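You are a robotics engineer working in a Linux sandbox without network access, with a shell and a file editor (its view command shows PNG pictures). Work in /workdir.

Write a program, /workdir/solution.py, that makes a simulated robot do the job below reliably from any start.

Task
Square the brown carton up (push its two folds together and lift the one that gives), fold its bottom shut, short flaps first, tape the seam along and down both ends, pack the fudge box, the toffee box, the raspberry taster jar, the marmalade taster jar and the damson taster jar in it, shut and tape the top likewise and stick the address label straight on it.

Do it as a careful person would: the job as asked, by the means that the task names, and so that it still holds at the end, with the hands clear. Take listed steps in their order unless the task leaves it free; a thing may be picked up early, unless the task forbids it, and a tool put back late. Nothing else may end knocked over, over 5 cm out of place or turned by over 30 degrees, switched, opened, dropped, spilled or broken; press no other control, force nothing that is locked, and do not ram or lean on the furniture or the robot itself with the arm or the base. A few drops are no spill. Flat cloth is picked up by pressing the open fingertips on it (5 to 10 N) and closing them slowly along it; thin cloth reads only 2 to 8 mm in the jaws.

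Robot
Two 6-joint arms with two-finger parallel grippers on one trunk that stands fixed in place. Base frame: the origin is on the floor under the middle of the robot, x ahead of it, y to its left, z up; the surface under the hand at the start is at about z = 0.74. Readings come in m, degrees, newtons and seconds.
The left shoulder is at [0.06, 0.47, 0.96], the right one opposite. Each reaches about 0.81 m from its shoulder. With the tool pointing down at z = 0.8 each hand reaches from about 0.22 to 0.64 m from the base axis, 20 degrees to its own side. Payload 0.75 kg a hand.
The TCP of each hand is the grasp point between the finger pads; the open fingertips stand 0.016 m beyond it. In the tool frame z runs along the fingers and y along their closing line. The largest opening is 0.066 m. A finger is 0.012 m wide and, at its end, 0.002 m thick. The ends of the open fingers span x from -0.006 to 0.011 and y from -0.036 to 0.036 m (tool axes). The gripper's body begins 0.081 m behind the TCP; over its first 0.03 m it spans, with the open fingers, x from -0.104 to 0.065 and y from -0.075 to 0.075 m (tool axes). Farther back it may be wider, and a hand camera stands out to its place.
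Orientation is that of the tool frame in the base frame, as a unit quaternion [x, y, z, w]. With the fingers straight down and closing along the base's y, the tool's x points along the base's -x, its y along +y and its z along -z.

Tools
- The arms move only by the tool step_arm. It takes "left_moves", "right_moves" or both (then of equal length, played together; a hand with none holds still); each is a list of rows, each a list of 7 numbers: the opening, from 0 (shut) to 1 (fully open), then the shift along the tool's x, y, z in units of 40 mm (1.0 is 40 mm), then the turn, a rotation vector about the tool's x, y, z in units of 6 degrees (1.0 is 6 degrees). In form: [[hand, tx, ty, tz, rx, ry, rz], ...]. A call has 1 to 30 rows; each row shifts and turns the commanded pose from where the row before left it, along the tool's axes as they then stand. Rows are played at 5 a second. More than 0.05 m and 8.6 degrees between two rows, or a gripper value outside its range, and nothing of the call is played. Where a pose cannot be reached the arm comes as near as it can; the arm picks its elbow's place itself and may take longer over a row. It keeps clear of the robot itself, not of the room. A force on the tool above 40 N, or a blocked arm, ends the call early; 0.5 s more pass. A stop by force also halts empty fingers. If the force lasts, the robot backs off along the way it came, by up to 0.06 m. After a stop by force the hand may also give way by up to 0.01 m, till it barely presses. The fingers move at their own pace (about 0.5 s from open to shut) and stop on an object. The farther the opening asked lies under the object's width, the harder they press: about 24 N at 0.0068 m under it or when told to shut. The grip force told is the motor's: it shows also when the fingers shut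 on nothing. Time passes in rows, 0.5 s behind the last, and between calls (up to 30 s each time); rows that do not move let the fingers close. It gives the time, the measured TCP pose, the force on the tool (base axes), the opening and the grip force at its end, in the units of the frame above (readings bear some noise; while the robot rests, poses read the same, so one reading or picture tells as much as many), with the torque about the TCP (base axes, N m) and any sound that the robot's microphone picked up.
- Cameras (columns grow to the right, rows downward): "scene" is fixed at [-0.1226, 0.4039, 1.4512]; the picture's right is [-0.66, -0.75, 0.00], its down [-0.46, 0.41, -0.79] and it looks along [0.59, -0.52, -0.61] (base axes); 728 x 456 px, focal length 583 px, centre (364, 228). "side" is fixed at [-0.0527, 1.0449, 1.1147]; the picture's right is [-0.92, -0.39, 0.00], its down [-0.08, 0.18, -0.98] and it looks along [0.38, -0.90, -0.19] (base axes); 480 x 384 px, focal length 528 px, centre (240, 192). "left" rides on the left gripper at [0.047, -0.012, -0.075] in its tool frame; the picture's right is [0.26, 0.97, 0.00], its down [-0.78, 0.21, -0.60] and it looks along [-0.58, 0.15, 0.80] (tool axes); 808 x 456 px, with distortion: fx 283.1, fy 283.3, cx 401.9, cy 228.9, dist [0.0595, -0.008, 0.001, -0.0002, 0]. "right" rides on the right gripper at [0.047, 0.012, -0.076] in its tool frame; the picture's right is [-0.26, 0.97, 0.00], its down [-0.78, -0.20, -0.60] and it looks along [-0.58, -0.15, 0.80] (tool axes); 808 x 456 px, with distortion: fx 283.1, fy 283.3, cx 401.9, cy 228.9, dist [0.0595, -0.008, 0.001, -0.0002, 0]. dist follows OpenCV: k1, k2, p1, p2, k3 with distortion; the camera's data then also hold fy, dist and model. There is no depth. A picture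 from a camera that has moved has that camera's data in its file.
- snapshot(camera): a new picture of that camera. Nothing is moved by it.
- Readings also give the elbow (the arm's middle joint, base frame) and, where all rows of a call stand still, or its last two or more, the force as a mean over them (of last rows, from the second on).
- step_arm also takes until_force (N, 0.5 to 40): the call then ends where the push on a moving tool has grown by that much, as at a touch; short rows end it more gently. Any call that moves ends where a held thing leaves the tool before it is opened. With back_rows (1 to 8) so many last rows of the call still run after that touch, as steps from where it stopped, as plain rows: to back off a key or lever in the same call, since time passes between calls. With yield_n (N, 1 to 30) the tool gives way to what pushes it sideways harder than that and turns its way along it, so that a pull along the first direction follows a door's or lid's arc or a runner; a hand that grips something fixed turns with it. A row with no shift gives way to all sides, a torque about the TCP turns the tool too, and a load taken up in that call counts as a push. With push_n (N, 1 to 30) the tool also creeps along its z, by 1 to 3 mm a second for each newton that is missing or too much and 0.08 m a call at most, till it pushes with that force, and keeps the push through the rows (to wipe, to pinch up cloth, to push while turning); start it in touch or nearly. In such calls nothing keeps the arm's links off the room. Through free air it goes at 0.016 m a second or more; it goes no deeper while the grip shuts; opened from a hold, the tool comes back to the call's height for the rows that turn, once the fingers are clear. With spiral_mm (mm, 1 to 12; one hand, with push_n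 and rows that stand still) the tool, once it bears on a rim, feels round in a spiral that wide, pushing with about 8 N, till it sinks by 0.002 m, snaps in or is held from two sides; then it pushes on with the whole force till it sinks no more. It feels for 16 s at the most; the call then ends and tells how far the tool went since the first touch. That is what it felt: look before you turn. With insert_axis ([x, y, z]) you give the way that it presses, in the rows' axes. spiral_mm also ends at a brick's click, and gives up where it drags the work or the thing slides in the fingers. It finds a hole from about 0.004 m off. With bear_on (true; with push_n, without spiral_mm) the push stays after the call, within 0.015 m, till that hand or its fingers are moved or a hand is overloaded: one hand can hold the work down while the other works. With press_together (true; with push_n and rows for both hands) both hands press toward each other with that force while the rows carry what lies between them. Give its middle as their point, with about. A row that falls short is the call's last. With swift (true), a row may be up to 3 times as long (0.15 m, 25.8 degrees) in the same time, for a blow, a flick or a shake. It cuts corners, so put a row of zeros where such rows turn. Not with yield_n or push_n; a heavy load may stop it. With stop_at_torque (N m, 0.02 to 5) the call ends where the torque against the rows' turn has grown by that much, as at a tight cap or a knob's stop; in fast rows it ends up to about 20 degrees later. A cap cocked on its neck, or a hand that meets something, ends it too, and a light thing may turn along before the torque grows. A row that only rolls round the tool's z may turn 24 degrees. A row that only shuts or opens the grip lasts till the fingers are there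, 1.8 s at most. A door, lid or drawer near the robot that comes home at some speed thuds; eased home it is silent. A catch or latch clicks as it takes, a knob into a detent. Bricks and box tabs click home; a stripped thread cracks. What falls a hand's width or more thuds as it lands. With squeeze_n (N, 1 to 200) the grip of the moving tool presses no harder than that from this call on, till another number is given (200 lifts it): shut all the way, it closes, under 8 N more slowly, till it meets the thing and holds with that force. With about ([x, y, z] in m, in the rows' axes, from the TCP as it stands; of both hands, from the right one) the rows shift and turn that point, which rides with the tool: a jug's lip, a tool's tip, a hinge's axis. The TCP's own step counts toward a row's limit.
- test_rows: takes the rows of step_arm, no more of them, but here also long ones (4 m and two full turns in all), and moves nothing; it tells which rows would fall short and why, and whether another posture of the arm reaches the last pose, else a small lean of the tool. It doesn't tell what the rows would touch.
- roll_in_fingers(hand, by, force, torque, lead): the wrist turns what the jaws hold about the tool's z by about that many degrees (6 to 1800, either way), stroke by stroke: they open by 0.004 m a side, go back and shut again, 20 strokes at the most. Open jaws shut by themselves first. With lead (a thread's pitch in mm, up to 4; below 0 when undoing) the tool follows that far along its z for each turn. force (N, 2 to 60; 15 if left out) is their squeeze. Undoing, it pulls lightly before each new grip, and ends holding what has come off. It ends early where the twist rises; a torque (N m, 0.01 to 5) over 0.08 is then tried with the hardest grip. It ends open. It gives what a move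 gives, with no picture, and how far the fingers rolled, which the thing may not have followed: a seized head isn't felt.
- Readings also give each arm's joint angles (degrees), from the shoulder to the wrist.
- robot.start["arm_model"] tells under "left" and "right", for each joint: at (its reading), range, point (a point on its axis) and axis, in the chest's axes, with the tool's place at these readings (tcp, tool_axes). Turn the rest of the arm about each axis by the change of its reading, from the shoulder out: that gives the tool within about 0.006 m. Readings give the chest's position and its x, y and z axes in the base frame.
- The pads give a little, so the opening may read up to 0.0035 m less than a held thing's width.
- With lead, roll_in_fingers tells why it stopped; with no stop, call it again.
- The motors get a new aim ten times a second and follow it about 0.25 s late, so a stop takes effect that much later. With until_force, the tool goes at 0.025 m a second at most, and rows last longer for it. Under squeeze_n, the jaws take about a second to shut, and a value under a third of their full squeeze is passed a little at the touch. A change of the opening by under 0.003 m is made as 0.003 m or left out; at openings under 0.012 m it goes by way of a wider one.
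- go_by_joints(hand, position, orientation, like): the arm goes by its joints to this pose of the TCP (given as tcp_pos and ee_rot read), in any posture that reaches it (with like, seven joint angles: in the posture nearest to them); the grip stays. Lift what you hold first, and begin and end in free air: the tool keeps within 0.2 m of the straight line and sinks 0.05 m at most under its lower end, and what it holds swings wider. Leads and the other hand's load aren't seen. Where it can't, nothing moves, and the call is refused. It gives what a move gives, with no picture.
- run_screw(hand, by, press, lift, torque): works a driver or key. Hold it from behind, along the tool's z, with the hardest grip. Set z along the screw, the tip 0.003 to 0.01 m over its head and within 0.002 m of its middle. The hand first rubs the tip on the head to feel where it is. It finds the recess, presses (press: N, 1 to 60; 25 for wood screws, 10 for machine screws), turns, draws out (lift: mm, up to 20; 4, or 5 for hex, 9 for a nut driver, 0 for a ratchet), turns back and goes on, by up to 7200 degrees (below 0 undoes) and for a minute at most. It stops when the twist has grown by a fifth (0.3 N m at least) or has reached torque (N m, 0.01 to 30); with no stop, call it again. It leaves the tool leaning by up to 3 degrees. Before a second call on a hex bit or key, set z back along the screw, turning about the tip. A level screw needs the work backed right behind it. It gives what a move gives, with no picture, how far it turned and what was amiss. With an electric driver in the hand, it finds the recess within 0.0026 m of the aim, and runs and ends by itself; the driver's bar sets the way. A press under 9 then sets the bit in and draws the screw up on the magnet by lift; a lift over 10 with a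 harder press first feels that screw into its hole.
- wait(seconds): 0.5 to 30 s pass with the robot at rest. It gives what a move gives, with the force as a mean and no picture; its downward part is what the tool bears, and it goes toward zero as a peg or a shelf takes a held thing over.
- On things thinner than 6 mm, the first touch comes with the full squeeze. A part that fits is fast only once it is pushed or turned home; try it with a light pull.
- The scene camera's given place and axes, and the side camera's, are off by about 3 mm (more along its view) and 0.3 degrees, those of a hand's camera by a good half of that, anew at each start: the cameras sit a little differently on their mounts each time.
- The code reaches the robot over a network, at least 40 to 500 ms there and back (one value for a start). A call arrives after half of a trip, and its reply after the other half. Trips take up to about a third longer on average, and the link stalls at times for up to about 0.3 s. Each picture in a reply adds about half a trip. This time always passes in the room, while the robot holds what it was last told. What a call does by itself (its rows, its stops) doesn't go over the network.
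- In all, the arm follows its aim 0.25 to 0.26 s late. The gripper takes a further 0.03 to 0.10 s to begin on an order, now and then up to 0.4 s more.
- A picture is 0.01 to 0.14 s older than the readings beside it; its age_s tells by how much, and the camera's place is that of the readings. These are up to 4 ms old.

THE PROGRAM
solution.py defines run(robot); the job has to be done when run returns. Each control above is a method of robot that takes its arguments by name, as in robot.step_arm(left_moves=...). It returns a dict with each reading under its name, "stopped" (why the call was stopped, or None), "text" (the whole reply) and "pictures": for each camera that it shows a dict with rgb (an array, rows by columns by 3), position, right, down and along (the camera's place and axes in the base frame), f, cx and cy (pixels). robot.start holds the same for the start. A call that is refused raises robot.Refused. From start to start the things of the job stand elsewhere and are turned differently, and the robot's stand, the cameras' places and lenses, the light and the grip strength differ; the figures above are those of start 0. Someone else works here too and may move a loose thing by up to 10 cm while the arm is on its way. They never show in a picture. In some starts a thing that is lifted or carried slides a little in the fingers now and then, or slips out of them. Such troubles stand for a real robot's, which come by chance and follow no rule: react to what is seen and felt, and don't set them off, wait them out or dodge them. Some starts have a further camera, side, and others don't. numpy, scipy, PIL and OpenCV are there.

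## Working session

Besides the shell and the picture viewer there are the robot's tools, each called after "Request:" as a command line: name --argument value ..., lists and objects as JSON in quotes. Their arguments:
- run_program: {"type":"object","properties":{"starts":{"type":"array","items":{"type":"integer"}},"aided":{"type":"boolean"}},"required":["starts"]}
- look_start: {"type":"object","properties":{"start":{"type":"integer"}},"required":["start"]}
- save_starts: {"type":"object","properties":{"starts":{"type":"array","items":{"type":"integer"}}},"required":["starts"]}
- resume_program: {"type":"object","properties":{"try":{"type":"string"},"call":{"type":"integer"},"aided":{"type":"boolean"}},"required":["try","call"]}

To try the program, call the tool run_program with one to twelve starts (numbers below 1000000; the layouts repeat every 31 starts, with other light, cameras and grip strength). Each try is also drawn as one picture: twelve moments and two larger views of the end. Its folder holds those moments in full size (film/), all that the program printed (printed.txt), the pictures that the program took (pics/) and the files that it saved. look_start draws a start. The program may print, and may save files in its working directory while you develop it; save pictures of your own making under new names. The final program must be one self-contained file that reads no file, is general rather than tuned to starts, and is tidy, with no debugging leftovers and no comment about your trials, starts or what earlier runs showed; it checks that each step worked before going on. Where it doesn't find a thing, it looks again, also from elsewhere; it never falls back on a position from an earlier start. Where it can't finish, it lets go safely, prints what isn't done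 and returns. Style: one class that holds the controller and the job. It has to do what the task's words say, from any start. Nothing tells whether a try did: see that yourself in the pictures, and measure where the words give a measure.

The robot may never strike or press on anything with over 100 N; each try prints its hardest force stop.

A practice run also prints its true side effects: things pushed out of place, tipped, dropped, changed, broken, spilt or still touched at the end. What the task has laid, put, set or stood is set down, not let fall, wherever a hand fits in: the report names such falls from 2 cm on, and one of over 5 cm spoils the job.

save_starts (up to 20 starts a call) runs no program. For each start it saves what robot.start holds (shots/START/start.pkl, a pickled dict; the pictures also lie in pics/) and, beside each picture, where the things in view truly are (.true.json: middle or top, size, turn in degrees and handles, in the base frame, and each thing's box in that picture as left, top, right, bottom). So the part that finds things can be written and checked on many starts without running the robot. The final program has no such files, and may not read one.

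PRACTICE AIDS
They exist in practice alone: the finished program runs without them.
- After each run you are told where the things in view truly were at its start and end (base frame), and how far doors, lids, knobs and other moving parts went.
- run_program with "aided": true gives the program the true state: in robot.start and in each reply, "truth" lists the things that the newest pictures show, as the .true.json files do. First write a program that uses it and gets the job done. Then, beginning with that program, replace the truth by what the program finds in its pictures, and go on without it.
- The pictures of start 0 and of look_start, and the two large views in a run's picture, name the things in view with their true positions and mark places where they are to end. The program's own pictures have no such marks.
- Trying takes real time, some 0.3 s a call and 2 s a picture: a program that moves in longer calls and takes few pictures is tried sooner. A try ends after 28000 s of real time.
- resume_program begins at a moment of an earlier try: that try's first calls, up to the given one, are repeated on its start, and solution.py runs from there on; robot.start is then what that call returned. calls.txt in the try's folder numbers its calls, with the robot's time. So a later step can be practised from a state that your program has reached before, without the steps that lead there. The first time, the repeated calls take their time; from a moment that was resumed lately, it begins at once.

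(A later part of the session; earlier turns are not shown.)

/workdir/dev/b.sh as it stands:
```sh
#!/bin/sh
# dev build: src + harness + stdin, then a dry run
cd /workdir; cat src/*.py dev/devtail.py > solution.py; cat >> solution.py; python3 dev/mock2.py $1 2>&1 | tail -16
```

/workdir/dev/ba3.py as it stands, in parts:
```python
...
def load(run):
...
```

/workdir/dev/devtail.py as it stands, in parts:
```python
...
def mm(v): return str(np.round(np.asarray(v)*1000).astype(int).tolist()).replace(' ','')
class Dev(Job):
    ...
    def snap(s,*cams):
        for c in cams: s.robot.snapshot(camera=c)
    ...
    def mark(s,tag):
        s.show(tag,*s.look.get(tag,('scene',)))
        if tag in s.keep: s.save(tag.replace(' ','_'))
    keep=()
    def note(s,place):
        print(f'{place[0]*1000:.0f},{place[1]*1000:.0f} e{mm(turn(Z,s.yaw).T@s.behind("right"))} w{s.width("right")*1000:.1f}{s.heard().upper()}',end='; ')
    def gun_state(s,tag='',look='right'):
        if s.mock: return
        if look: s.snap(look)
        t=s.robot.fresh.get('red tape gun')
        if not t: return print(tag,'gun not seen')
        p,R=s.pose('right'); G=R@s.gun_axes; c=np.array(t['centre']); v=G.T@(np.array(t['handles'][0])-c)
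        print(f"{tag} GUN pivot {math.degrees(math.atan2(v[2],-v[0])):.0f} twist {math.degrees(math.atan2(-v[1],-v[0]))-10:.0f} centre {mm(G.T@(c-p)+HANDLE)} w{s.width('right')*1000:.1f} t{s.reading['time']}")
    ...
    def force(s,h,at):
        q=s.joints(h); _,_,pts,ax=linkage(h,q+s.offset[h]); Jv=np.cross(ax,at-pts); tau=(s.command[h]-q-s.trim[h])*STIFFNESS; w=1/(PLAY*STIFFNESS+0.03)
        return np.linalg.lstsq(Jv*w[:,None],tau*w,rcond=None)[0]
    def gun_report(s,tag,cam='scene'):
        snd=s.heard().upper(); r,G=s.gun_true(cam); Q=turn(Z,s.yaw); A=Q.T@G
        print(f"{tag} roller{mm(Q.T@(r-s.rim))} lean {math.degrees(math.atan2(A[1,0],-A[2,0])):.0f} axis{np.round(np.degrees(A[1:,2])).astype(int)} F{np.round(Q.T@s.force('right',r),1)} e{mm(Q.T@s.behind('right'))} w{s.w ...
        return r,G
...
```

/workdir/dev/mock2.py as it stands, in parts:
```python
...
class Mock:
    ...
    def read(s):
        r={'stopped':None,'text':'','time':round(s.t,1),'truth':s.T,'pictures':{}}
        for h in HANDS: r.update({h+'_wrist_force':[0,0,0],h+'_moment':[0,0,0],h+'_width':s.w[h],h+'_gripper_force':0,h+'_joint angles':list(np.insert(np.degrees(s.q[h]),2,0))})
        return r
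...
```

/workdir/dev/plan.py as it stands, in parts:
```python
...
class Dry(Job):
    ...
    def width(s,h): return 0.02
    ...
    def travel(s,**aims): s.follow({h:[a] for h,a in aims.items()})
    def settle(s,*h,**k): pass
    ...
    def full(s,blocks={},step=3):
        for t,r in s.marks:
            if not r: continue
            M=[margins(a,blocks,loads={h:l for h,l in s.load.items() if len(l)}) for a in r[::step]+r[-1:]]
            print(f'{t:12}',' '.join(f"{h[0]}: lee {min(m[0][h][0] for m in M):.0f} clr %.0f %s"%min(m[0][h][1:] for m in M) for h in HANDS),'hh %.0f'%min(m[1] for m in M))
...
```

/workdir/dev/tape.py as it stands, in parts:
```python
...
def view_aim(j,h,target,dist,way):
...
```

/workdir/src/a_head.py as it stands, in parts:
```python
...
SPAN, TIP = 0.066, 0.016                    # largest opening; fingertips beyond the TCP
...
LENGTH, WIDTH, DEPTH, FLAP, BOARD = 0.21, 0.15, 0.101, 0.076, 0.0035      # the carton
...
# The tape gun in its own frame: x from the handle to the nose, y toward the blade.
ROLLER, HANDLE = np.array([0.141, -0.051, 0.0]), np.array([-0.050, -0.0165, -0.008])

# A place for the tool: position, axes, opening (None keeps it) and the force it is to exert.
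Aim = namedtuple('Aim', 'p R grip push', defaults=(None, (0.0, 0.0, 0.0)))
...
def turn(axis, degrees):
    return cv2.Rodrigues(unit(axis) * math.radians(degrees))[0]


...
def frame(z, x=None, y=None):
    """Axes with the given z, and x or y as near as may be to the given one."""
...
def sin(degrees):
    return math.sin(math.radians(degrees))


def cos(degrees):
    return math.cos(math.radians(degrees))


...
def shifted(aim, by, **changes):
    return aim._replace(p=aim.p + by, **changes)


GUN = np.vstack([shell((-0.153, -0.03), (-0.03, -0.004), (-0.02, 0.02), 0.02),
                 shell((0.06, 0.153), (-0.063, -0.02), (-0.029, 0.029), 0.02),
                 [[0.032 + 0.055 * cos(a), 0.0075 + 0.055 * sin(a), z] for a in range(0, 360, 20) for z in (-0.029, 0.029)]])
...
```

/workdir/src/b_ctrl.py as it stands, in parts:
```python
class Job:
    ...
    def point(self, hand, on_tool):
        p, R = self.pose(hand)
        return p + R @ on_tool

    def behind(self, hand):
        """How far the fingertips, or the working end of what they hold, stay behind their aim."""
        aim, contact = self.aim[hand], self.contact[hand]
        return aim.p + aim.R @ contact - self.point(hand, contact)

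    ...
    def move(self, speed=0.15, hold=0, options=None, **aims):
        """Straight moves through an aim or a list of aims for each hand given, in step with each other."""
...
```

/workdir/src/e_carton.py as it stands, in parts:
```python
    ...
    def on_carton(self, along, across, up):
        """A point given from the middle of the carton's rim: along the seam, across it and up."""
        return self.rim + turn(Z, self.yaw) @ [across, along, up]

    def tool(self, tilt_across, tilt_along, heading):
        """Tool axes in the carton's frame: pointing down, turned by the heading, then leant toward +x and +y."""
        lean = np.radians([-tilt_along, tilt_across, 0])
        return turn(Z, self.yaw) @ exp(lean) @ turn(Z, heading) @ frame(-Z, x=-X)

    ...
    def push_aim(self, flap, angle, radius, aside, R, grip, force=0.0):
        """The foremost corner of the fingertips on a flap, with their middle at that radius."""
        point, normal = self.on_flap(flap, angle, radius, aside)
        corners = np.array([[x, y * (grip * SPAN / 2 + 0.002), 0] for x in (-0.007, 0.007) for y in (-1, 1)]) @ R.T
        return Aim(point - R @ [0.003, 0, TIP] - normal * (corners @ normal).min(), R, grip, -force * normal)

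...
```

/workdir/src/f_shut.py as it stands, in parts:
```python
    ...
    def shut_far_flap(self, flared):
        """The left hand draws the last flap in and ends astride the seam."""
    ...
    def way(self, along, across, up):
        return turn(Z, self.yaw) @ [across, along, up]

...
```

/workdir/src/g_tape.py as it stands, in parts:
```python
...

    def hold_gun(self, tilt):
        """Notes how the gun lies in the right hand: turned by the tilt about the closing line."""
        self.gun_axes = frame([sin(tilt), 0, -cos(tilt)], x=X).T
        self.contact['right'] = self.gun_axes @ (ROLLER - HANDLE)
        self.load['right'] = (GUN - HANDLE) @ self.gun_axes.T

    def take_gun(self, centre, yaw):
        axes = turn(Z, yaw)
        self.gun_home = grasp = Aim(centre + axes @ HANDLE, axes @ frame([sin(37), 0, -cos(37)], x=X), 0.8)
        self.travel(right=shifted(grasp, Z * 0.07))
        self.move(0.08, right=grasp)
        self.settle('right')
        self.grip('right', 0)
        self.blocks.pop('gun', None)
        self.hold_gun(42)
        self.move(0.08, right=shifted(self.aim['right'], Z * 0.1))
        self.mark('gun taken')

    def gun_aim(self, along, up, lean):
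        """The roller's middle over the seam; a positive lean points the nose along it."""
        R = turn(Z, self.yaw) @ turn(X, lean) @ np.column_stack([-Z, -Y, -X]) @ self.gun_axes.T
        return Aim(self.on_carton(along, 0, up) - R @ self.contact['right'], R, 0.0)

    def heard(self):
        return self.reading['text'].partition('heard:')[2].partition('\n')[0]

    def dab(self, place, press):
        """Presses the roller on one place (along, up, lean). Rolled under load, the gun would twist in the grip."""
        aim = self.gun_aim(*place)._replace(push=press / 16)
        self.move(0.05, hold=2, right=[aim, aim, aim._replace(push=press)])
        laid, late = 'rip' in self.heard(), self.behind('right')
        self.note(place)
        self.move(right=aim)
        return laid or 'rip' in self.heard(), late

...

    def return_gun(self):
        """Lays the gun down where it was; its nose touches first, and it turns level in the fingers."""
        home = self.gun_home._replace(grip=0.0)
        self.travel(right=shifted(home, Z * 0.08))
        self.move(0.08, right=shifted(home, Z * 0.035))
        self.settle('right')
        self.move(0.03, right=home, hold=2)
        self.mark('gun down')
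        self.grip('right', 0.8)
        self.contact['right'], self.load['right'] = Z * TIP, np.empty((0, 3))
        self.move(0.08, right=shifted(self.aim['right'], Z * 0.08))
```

```bash
cd /workdir
python3 - <<'EOF'
s=open('src/g_tape.py').read()
a=s.index("    def hold_gun"); b=s.index("    def take_gun")
s=s[:a]+'''    def hold_gun(self, twist=0.0):
        """Notes how the gun lies in the right hand; it twists about the edge of the fingertips."""
        seat = frame([sin(GUN_TILT + 4), 0, -cos(GUN_TILT + 4)], x=X).T
        points = (np.vstack([ROLLER, GUN]) - HANDLE) @ seat.T
        points = (points - Z * TIP / 2) @ turn(X, twist).T + Z * TIP / 2
        self.gun_axes, self.contact['right'], self.load['right'] = turn(X, twist) @ seat, points[0], points[1:]

'''+s[b:]
s=s.replace("frame([sin(37), 0, -cos(37)]","frame([sin(GUN_TILT), 0, -cos(GUN_TILT)]").replace("self.hold_gun(42)","self.hold_gun()\n        self.gun_width = self.width('right')")
a=s.index("    def dab(self"); b=s.index("    def return_gun")
s=s[:a]+'''    def dab(self, places, normal, force, sense):
        """Presses the roller on place after place (along, up, lean); rolled under load, the gun would slip.

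        It still twists a little, the way that `sense` tells, and prises the jaws apart by as much."""
        press, sunk = force * (normal - Z * 0.3 * (1 + normal[2])), 0.0
        for place in places:
            for _ in range(3):
                aim = shifted(self.gun_aim(*place), normal * sunk, push=press / 12)
                self.move(0.05, hold=2, right=[aim, aim, aim._replace(push=press)])
                self.note(place)
                meant = aim.p + aim.R @ self.contact['right']
                self.hold_gun(sense * 6.5 * max(0.0, (self.width('right') - self.gun_width) * 1000 - 0.1) ** 0.72)
                astray = self.point('right', self.contact['right']) - meant
                sunk = np.clip(sunk + astray @ normal, -0.015, 0.01)
                self.move(right=aim)
                if abs(astray @ normal) < 0.004 and abs(astray[2]) < 0.009:
                    break
        self.move(0.05, right=shifted(self.aim['right'], -normal * 0.006, push=(0, 0, 0)))

    def note(self, *a):
        pass

    def tape_seam(self):
        end, along = LENGTH / 2 + 0.014, self.way(1, 0, 0)
        self.travel(right=self.gun_aim(-end - 0.04, -0.045, 56))
        self.move(0.05, right=self.gun_aim(-end - 0.01, -0.05, 56))
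        self.settle('right')
        self.dab([(-end, up, 57) for up in np.linspace(-0.05, -0.006, 5)], along, 6, 1)
        self.mark('first end')
        self.move(0.05, right=[self.gun_aim(*place) for place in (
            (-end - 0.004, 0.018, 40), (-0.1, 0.022, 15), (-0.099, 0.02, -10))])
        self.settle('right')
        self.dab([(a, 0.011, -10) for a in np.linspace(-0.099, -0.055, 5)], -Z, 9, 1)
        self.mark('begun')
        left, beside = self.aim['left']._replace(push=(0, 0, 0)), self.push_aim('far', 90, 0.02, 0.03, self.tool(32, 10, 0), 0.0)
        self.move(left=[left, shifted(left, self.way(0.03, 0, 0.04)), shifted(left, self.way(0.03, 0.08, 0.04)),
                        shifted(beside, Z * 0.04), beside, beside._replace(push=-Z * 10)])
        self.dab([(a, 0.011, -10) for a in np.linspace(-0.043, 0.097, 13)], -Z, 9, 1)
        self.mark('top')
        self.move(0.05, right=[self.gun_aim(*place) for place in (
            (0.11, 0.02, -25), (end + 0.01, 0.014, -48), (end + 0.008, -0.004, -68))])
        self.settle('right')
        self.dab([(end, up, -69 - up * 150) for up in np.linspace(-0.004, -0.048, 5)], -along, 6, -1)
        self.mark('last end')
        self.move(0.08, right=[self.gun_aim(*place) for place in ((end + 0.02, -0.02, -50), (end + 0.035, 0.04, -15), (0.1, 0.08, 0))])
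        self.hold_gun()
        left = self.aim['left']._replace(push=(0, 0, 0))
        self.move(left=[left, shifted(left, self.way(0, 0.02, 0.06))])

'''+s[b:]
open('src/g_tape.py','w').write(s)
s=open('src/a_head.py').read()
s=s.replace("np.array([-0.050, -0.0165, -0.008])\n","np.array([-0.050, -0.0165, -0.008])\nGUN_TILT = 37       # of the fingers toward its nose\n")
open('src/a_head.py','w').write(s)
s=open('dev/devtail.py').read()
a=s.index("    def note(s"); b=s.index("    def gun_state")
s=s[:a]+'''    def note(s,place):
        if place[1]<0: s.gun_report(f'{place[0]*1000:.0f},{place[1]*1000:.0f}')
        else: print(f'{place[0]*1000:.0f} e{mm(turn(Z,s.yaw).T@s.behind("right"))} w{s.width("right")*1000:.1f}{s.heard().upper()}',end='; ')
'''+s[b:]
open('dev/devtail.py','w').write(s)
EOF
cat > /tmp/p.py <<'EOF'
exec(open('/workdir/dev/plan.py').read())
for rim,c,yaw in ((0.917,(0.36,-0.10),50),(0.841,(0.36,-0.10),50),(0.841,(0.37,-0.09),48)):
    j=Dry([*c,rim],yaw); j.shut_far_flap(0); j.aim['right']=Aim(np.array([0.3,-0.35,1.02]),frame(-Z,x=-X),1.0); j.hold_gun(); j.gun_width=0.02; j.marks=[]; j.tape_seam(); j.full()
EOF
python3 /tmp/p.py | grep -v begun
cat > /tmp/x.py <<'EOF'
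def run(robot):
    j=Dev(robot,ck='041_start0/gun_taken'); j.keep=('top','gun back'); j.hold_gun(); j.gun_width=0.0218; j.look={t:() for t in ('first end','begun','top','last end','gun down')}; j.tape_seam(); j.return_gun()
    j.travel(left=Aim(np.array([0.4,0.3,1.0]),frame(-Z,x=-X),1.0)); j.mark('gun back')
    j.travel(right=view_aim(j,'right',j.on_carton(-0.108,0,-0.03),0.2,j.way(1,0,-1.3))); j.snap('right')
EOF
cat dev/tape.py /tmp/x.py | dev/b.sh 0 | tail -5
```

```text
first end    l: lee 32 clr 97 stand r: lee 18 clr 82 table hh 99
top          l: lee 26 clr 97 stand r: lee 28 clr 97 stand hh 18
last end     l: lee 26 clr 97 stand r: lee 25 clr 58 stand hh 19
first end    l: lee 28 clr 80 stand r: lee 11 clr 6 table hh 99
top          l: lee 21 clr 80 stand r: lee 14 clr 80 stand hh 18
last end     l: lee 21 clr 97 stand r: lee 19 clr 7 stand hh 19
first end    l: lee 29 clr 88 stand r: lee 11 clr 6 table hh 99
top          l: lee 20 clr 88 stand r: lee 15 clr 92 stand hh 18
last end     l: lee 20 clr 97 stand r: lee 14 clr 20 stand hh 19
mock ok 352 s
MOCK: limit right call 1 [ -7.  -3. 145.  83.   8.  83.]
MOCK: limit right call 1 [ -8.  -1. 140.  79.   8.  91.]
MOCK: limit right call 188 [-16.  -1. 135.  85.   8.  41.]
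```

```bash
cd /workdir; ls src dev; wc -l src/*
```

```text
dev:
__pycache__
b.sh
ba.py
ba2.py
ba3.py
base0.py
cal0.py
close.py
crop.py
d1.py
d2.py
devtail.py
extra.py
geo.py
kin.py
last.sh
mk.sh
mock.py
mock2.py
mont.py
plan.py
tape.py
truecam.py
vw.py

src:
a_head.py
b_ctrl.py
e_carton.py
f_shut.py
g_tape.py
  165 src/a_head.py
  188 src/b_ctrl.py
   99 src/e_carton.py
   87 src/f_shut.py
   91 src/g_tape.py
  630 total
```

```bash
cd /workdir; cat src/a_head.py src/b_ctrl.py
```

```text
"""Erects a carton, packs it, tapes it shut and labels it with two soft-jointed arms."""
import math
from collections import namedtuple

import cv2
import numpy as np
from scipy.spatial.transform import Rotation

X, Y, Z = np.eye(3)
HANDS = ('left', 'right')
SIDE = {'left': 1.0, 'right': -1.0}         # sign of y on the hand's own side

# The arm: six joints from the shoulder out.
LOW = np.radians([-170, -100, 5, -170, 10, -170])
HIGH = np.radians([170, 66, 170, 170, 123, 170])
PLAY = np.radians([0.15, 0.65, 0.48, 0.25, 0.28, 0.28])    # lag that friction leaves in each joint
STIFFNESS = np.array([100.0, 265.0, 240.0, 15.0, 37.0, 10.0])    # N m per radian
UPPER_ARM, FOREARM, WRIST = np.array([0.06, 0.0, 0.3]), 0.3, 0.1997
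FLANGE = np.array([[0, 0, 1.0], [0, 1, 0], [-1, 0, 0]])
SPAN, TIP = 0.066, 0.016                    # largest opening; fingertips beyond the TCP

TABLE = 0.74
LENGTH, WIDTH, DEPTH, FLAP, BOARD = 0.21, 0.15, 0.101, 0.076, 0.0035      # the carton

# Its flaps: the way out, the hinge's distance from the middle and its depth under the rim.
FLAPS = {'left': (Y, LENGTH / 2, 0.004), 'right': (-Y, LENGTH / 2, 0.004),
         'far': (X, WIDTH / 2, 0.0), 'near': (-X, WIDTH / 2, 0.0)}

# The tape gun in its own frame: x from the handle to the nose, y toward the blade.
ROLLER, HANDLE = np.array([0.141, -0.051, 0.0]), np.array([-0.050, -0.0165, -0.008])
GUN_TILT = 37       # of the fingers toward its nose

# A place for the tool: position, axes, opening (None keeps it) and the force it is to exert.
Aim = namedtuple('Aim', 'p R grip push', defaults=(None, (0.0, 0.0, 0.0)))
Block = namedtuple('Block', 'centre R half')


def unit(v):
    v = np.asarray(v, float)
    return v / np.linalg.norm(v)


def turn(axis, degrees):
    return cv2.Rodrigues(unit(axis) * math.radians(degrees))[0]


def exp(vector):
    return cv2.Rodrigues(np.asarray(vector, float))[0]


def log(R):
    return Rotation.from_matrix(R).as_rotvec()


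def frame(z, x=None, y=None):
    """Axes with the given z, and x or y as near as may be to the given one."""
    z = unit(z)
    if y is not None:
        x = np.cross(y, z)
    x = unit(x - z * np.dot(x, z))
    return np.column_stack([x, np.cross(z, x), z])


def sin(degrees):
    return math.sin(math.radians(degrees))


def cos(degrees):
    return math.cos(math.radians(degrees))


def spin(axis, angle):
    """Rotation about the x, y or z axis (0, 1, 2), in radians."""
    c, s, R = math.cos(angle), math.sin(angle), np.eye(3)
    i, j = (axis + 1) % 3, (axis + 2) % 3
    R[i, i], R[i, j], R[j, i], R[j, j] = c, -s, s, c
    return R


def shoulder(hand):
    return np.array([0.06, 0.47 * SIDE[hand], 0.96])


def linkage(hand, q):
    """TCP, tool axes, and a point on and the direction of each joint's axis."""
    s, base = -SIDE[hand], shoulder(hand)
    waist = spin(2, s * q[0])
    elbow = base + waist @ spin(1, q[1]) @ UPPER_ARM
    forearm = waist @ spin(1, q[1] + q[2] - math.pi / 2)
    wrist = elbow + forearm[:, 0] * FOREARM
    rolled = forearm @ spin(0, s * q[3])
    R = rolled @ spin(1, q[4]) @ spin(0, s * q[5]) @ FLANGE
    points = np.array([base, base, elbow, wrist, wrist, wrist])
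    axes = np.array([s * Z, waist[:, 1], waist[:, 1], s * forearm[:, 0], rolled[:, 1], s * R[:, 2]])
    return wrist + R[:, 2] * WRIST, R, points, axes


def forward(hand, q):
    return linkage(hand, q)[:2]


def inverse(hand, p, R):
    """Joint angles for a tool pose, or None where it is out of reach."""
    s, w = -SIDE[hand], p - R[:, 2] * WRIST - shoulder(hand)
    upper, crank = np.linalg.norm(UPPER_ARM), math.atan2(UPPER_ARM[0], UPPER_ARM[2])
    c = (w @ w - upper ** 2 - FOREARM ** 2) / (2 * upper * FOREARM)
    if abs(c) > 1:
        return None
    bend = math.acos(c)
    lean = math.atan2(math.hypot(w[0], w[1]), w[2]) - math.atan2(FOREARM * math.sin(bend), upper + FOREARM * c)
    heading = math.atan2(w[1], w[0])
    M = (spin(2, heading) @ spin(1, lean + bend - math.pi / 2)).T @ R @ FLANGE.T
    return np.array([s * heading, lean - crank, bend + crank, s * math.atan2(M[1, 0], -M[2, 0]),
                     math.acos(np.clip(M[0, 0], -1, 1)), s * math.atan2(M[0, 1], M[0, 2])])


def leeway(q):
    """Degrees to the nearest joint limit; the stretched elbow counts as one."""
    if q is None:
        return -90.0
    return math.degrees(min((q - LOW).min(), (HIGH - q).min(), q[2] - 0.45))


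def shell(x, y, z, pitch=0.014):
    """Points on the faces of a box with the given extents."""
    axes = [np.linspace(a, b, max(2, math.ceil((b - a) / pitch) + 1)) for a, b in (x, y, z)]
    grid = np.stack(np.meshgrid(*axes, indexing='ij'), -1).reshape(-1, 3)
    return grid[((grid == grid.min(0)) | (grid == grid.max(0))).any(1)]


def hand_shape(opening):
    """Points on the gripper and its cameras, in the tool frame."""
    half = opening * SPAN / 2
    parts = [shell((-0.038, 0.022), (-0.075, 0.075), (-0.100, -0.077), 0.02),
             shell((0.040, 0.066), (-0.030, 0.030), (-0.097, -0.073), 0.03),
             shell((-0.104, -0.060), (-0.022, 0.022), (-0.135, -0.088), 0.025),
             shell((-0.035, 0.035), (-0.035, 0.035), (-0.225, -0.100), 0.036)]
    for z in np.linspace(TIP, -0.068, 8):
        low, high, thick = (np.interp(-z, [-TIP, 0.02, 0.045], v) for v in
                            ([-0.004, -0.018, -0.028], [0.010, 0.021, 0.028], [0.002, 0.020, 0.027]))
        parts.append([[x, s * (half + y), z] for x in (low, high) for y in (0.001, thick) for s in (1, -1)])
    return np.vstack(parts)


def gap(points, block):
    """Signed distance of each point from a block."""
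    d = np.abs((points - block.centre) @ block.R) - block.half
    return np.linalg.norm(np.maximum(d, 0), axis=-1) + np.minimum(d.max(-1), 0)


def between(a, b, t):
    return Aim(a.p + (b.p - a.p) * t, a.R @ exp(log(a.R.T @ b.R) * t), b.grip,
               np.multiply(a.push, 1 - t) + np.multiply(b.push, t))


def shifted(aim, by, **changes):
    return aim._replace(p=aim.p + by, **changes)


GUN = np.vstack([shell((-0.153, -0.03), (-0.03, -0.004), (-0.02, 0.02), 0.02),
                 shell((0.06, 0.153), (-0.063, -0.02), (-0.029, 0.029), 0.02),
                 [[0.032 + 0.055 * cos(a), 0.0075 + 0.055 * sin(a), z] for a in range(0, 360, 20) for z in (-0.029, 0.029)]])
SHAPES = [hand_shape(k / 4) for k in range(5)]
REACH = np.array([0.5, 0.5, 0.4, 0.2, 0.22, 0.11])      # how far the tool sweeps for a radian of each joint


class Job:
    def __init__(self, robot):
        self.robot, self.reading = robot, robot.start
        self.offset = {h: np.zeros(6) for h in HANDS}       # true joint angles less their readings
        self.command = {h: self.joints(h) for h in HANDS}   # what the robot holds, as it reads joints
        self.lag = {h: np.zeros(6) for h in HANDS}          # which way each joint moved last
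        self.trim = {h: np.zeros(6) for h in HANDS}
        self.aim = {h: Aim(*self.pose(h), 1.0) for h in HANDS}
        self.contact = {h: Z * TIP for h in HANDS}          # where a hand exerts its force, in its own frame
        self.load = {h: np.empty((0, 3)) for h in HANDS}    # points on what a hand carries
        self.blocks = {'table': Block(np.array([0.5, 0, TABLE - 0.5]), np.eye(3), np.array([1, 1.5, 0.5])),
                       'stand': Block(np.array([-0.22, 0, 0.33]), np.eye(3), np.array([0.4, 0.6, 0.5]))}
        self.random = np.random.default_rng(0)

    # ---------------------------------------------------------------- moving the arms

    def joints(self, hand):
        return np.radians(np.delete(self.reading[hand + '_joint angles'], 2))

    def pose(self, hand):
        """Where the tool truly is."""
        return forward(hand, self.joints(hand) + self.offset[hand])

    def point(self, hand, on_tool):
        p, R = self.pose(hand)
        return p + R @ on_tool

    def behind(self, hand):
        """How far the fingertips, or the working end of what they hold, stay behind their aim."""
        aim, contact = self.aim[hand], self.contact[hand]
        return aim.p + aim.R @ contact - self.point(hand, contact)

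    def width(self, hand):
        return self.reading[hand + '_width']

    def solve(self, hand, aim):
        q = inverse(hand, aim.p, aim.R)
        if leeway(q) < -12 or (q < LOW - 0.06).any() or (q > HIGH + 0.05).any():
            raise RuntimeError(f'the {hand} hand cannot reach {np.round(aim.p, 3)}')
        return q

    def rows(self, hand, path):
        """Rows for step_arm that lead the joints by their friction and by the force to be exerted."""
        before, rows = self.solve(hand, self.aim[hand]), []
        for aim in path:
            q = self.solve(hand, aim)
            self.lag[hand] = np.clip(self.lag[hand] + (q - before) / 0.003, -1, 1)
            p, R, points, axes = linkage(hand, q)
            torque = np.cross(axes, p + R @ self.contact[hand] - points) @ aim.push
            command = q - self.offset[hand] + self.lag[hand] * PLAY + self.trim[hand] + torque / STIFFNESS
            grip = self.aim[hand].grip if aim.grip is None else aim.grip
            (p0, R0), (p1, R1) = forward(hand, self.command[hand]), forward(hand, command)
            rows.append([grip, *(R0.T @ (p1 - p0) / 0.04), *(np.degrees(log(R0.T @ R1)) / 6)])
            self.command[hand], self.aim[hand], before = command, aim._replace(grip=grip), q
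        return np.array(rows)

    def follow(self, paths, **options):
        """Plays a path for each hand given. Returns why the robot stopped early, or None."""
        count = max(map(len, paths.values()))
        rows = {h: self.rows(h, path + path[-1:] * (count - len(path))) for h, path in paths.items()}
        size = np.max([[np.linalg.norm(r[:, 1:4], axis=1) / 1.2, np.linalg.norm(r[:, 4:], axis=1) / 1.4]
                       for r in rows.values()], axis=(0, 1))
        parts = np.maximum(1, np.ceil(size)).astype(int)
        for h in rows:
            rows[h] = np.array([piece for row, n in zip(rows[h], parts) for piece in self.split(row, n)])
        for first in range(0, parts.sum(), 30):
            moves = {h + '_moves': r[first:first + 30].tolist() for h, r in rows.items()}
            self.reading = self.robot.step_arm(**moves, **options)
            if self.reading['stopped'] or 'commanded pose is now' in self.reading['text']:
                for h in HANDS:
                    self.command[h], self.lag[h], self.trim[h] = self.joints(h), np.zeros(6), np.zeros(6)
                    self.aim[h] = Aim(*self.pose(h), self.aim[h].grip)
                return self.reading['stopped'] or 'fell short'
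        return None

    @staticmethod
    def split(row, count):
        step = exp(np.radians(row[4:]) * 6 / count).T
        return [[row[0], *(np.linalg.matrix_power(step, k) @ row[1:4] / count), *(row[4:] / count)]
                for k in range(count)]

    def move(self, speed=0.15, hold=0, options=None, **aims):
        """Straight moves through an aim or a list of aims for each hand given, in step with each other."""
        aims = {h: a if isinstance(a, list) else [a] for h, a in aims.items()}
        paths, last = {h: [] for h in aims}, dict(self.aim)
        for k in range(max(map(len, aims.values()))):
            goal = {h: a[min(k, len(a) - 1)] for h, a in aims.items()}
            count = max(math.ceil(max(np.linalg.norm(a.p - last[h].p) * 5 / speed,
                                      np.linalg.norm(log(last[h].R.T @ a.R)) / min(0.13, 0.04 + speed),
                                      np.linalg.norm(np.subtract(a.push, last[h].push)) / 3, 0.5))
                        for h, a in goal.items())
            for h, a in goal.items():
                paths[h] += [between(last[h], a, (i + 1) / count) for i in range(count)]
            last = goal
        return self.follow({h: p + p[-1:] * hold for h, p in paths.items()}, **(options or {}))

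    def settle(self, *hands, within=0.0015):
        """Takes out what the joints still lag behind their aim in free air."""
        for _ in range(3):
            late = [h for h in hands if np.linalg.norm(self.behind(h)) > within]
            if not late:
                return
            for h in late:
                error = self.solve(h, self.aim[h]) - self.joints(h) - self.offset[h]
                error[np.abs(error) < 0.0012] = 0
                same = np.sign(error) * self.lag[h] > 0.5
                self.trim[h] = np.clip(self.trim[h] + 0.8 * error * same, -0.03, 0.03)
                self.lag[h] = np.where(error == 0, self.lag[h], np.sign(error))
            self.follow({h: [self.aim[h]] * 2 for h in late})

    def grip(self, hand, opening, **options):
        self.follow({hand: [self.aim[hand]._replace(grip=opening)] * 3}, **options)

    def body(self, hand, q, opening=1.0):
        """Points on the hand, its load and its arm, and the radius round each."""
        p, R, joints, _ = linkage(hand, q)
        shape = np.vstack([SHAPES[round(opening * 4)], self.load[hand]])
        t = np.linspace(0, 1, 9)[:, None]
        arm = np.vstack([joints[2] + (joints[3] - joints[2]) * t, joints[2] + (joints[1] - joints[2]) * t[:5]])
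        return np.vstack([p + shape @ R.T, arm]), np.r_[np.zeros(len(shape)), np.full(len(arm), 0.035)]

    def clearance(self, hand, q, opening=1.0, ignore=(), other=None):
        """Least distance of an arm from the known things and from the other arm at its joints `other`."""
        points, radius = self.body(hand, q, opening)
        least = min((gap(points, b) - radius).min() for name, b in self.blocks.items() if name not in ignore)
        if other is not None:
            theirs, their_radius = self.body(HANDS[hand == 'left'], other)
            apart = np.linalg.norm(points[::3, None] - theirs[::3], axis=2) - radius[::3, None] - their_radius[::3]
            least = min(least, apart.min() - 0.025)
        return least

    def route(self, hand, goal, other):
        """Joint angles along a way clear of things, found by growing two trees toward each other."""
        start, opening = self.solve(hand, self.aim[hand]), self.aim[hand].grip
        ends = [(q, self.clearance(hand, q, opening, other=other) - 0.003) for q in (start, goal)]

        def free(a, b):
            for t in np.linspace(1, 0, 1 + math.ceil(np.linalg.norm((b - a) * REACH) / 0.015 + 1e-9))[:-1]:
                q = a + (b - a) * t
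                need = min(0.025, *(c + 0.1 * np.linalg.norm((q - end) * REACH) for end, c in ends))
                if self.clearance(hand, q, opening, other=other) < need:
                    return False
            return True

        way, trees = [start, goal] if free(start, goal) else None, ([[start]], [[goal]])
        for attempt in range(1500):
            if way:
                break
            own, far = trees[attempt % 2], trees[1 - attempt % 2]
            branch = own[self.random.integers(len(own))]
            q = np.clip(branch[-1] + self.random.normal(0, 0.05, 6) / REACH + [0, -0.1, 0, 0, 0, 0], LOW, HIGH)
            if leeway(q) >= 0 and free(branch[-1], q):
                own.append(branch + [q])
                near = min(far, key=lambda b: np.linalg.norm((b[-1] - q) * REACH))
                if free(q, near[-1]):
                    way = (own[-1] + near[::-1])[::-1 if attempt % 2 else 1]
        if not way:
            raise RuntimeError(f'no clear way for the {hand} arm')
        short = [0]
        while short[-1] < len(way) - 1:
            i = short[-1]
            short.append(next(j for j in range(len(way) - 1, i, -1) if j == i + 1 or free(way[i], way[j])))
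        path = []
        for a, b in zip(short, short[1:]):
            step = way[b] - way[a]
            (p0, R0), (p1, R1) = forward(hand, way[a]), forward(hand, way[b])
            count = math.ceil(max(np.linalg.norm(p1 - p0) / 0.04, np.linalg.norm(log(R0.T @ R1)) / 0.125,
                                  np.abs(step).max() / 0.14, 0.5))
            path += [way[a] + step * (k + 1) / count for k in range(count)]
        return path

    def travel(self, **aims):
        """Takes each hand given to its aim through free air; both at once where they keep apart."""
        here = {h: self.solve(h, self.aim[h]) for h in HANDS}
        there = {h: self.solve(h, a) for h, a in aims.items()}
        ways = {h: self.route(h, q, here[HANDS[h == 'left']] if len(aims) == 1 else None) for h, q in there.items()}
        if len(ways) == 2:
            count = max(map(len, ways.values()))
            a, b = (w + w[-1:] * (count - len(w)) for w in (ways['left'], ways['right']))
            least = min(0.01, self.clearance('left', a[-1], other=b[-1]), self.clearance('left', a[0], other=b[0]))
            if any(self.clearance('left', p, other=q) < min(least, self.clearance('left', p)) - 0.005
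                   for p, q in zip(a, b)):
                return [self.travel(**{h: aim}) for h, aim in aims.items()][-1]
        for h in ways:
            self.trim[h] = np.zeros(6)
        return self.follow({h: [Aim(*forward(h, q), aims[h].grip) for q in way] + [aims[h]] for h, way in ways.items()})
```

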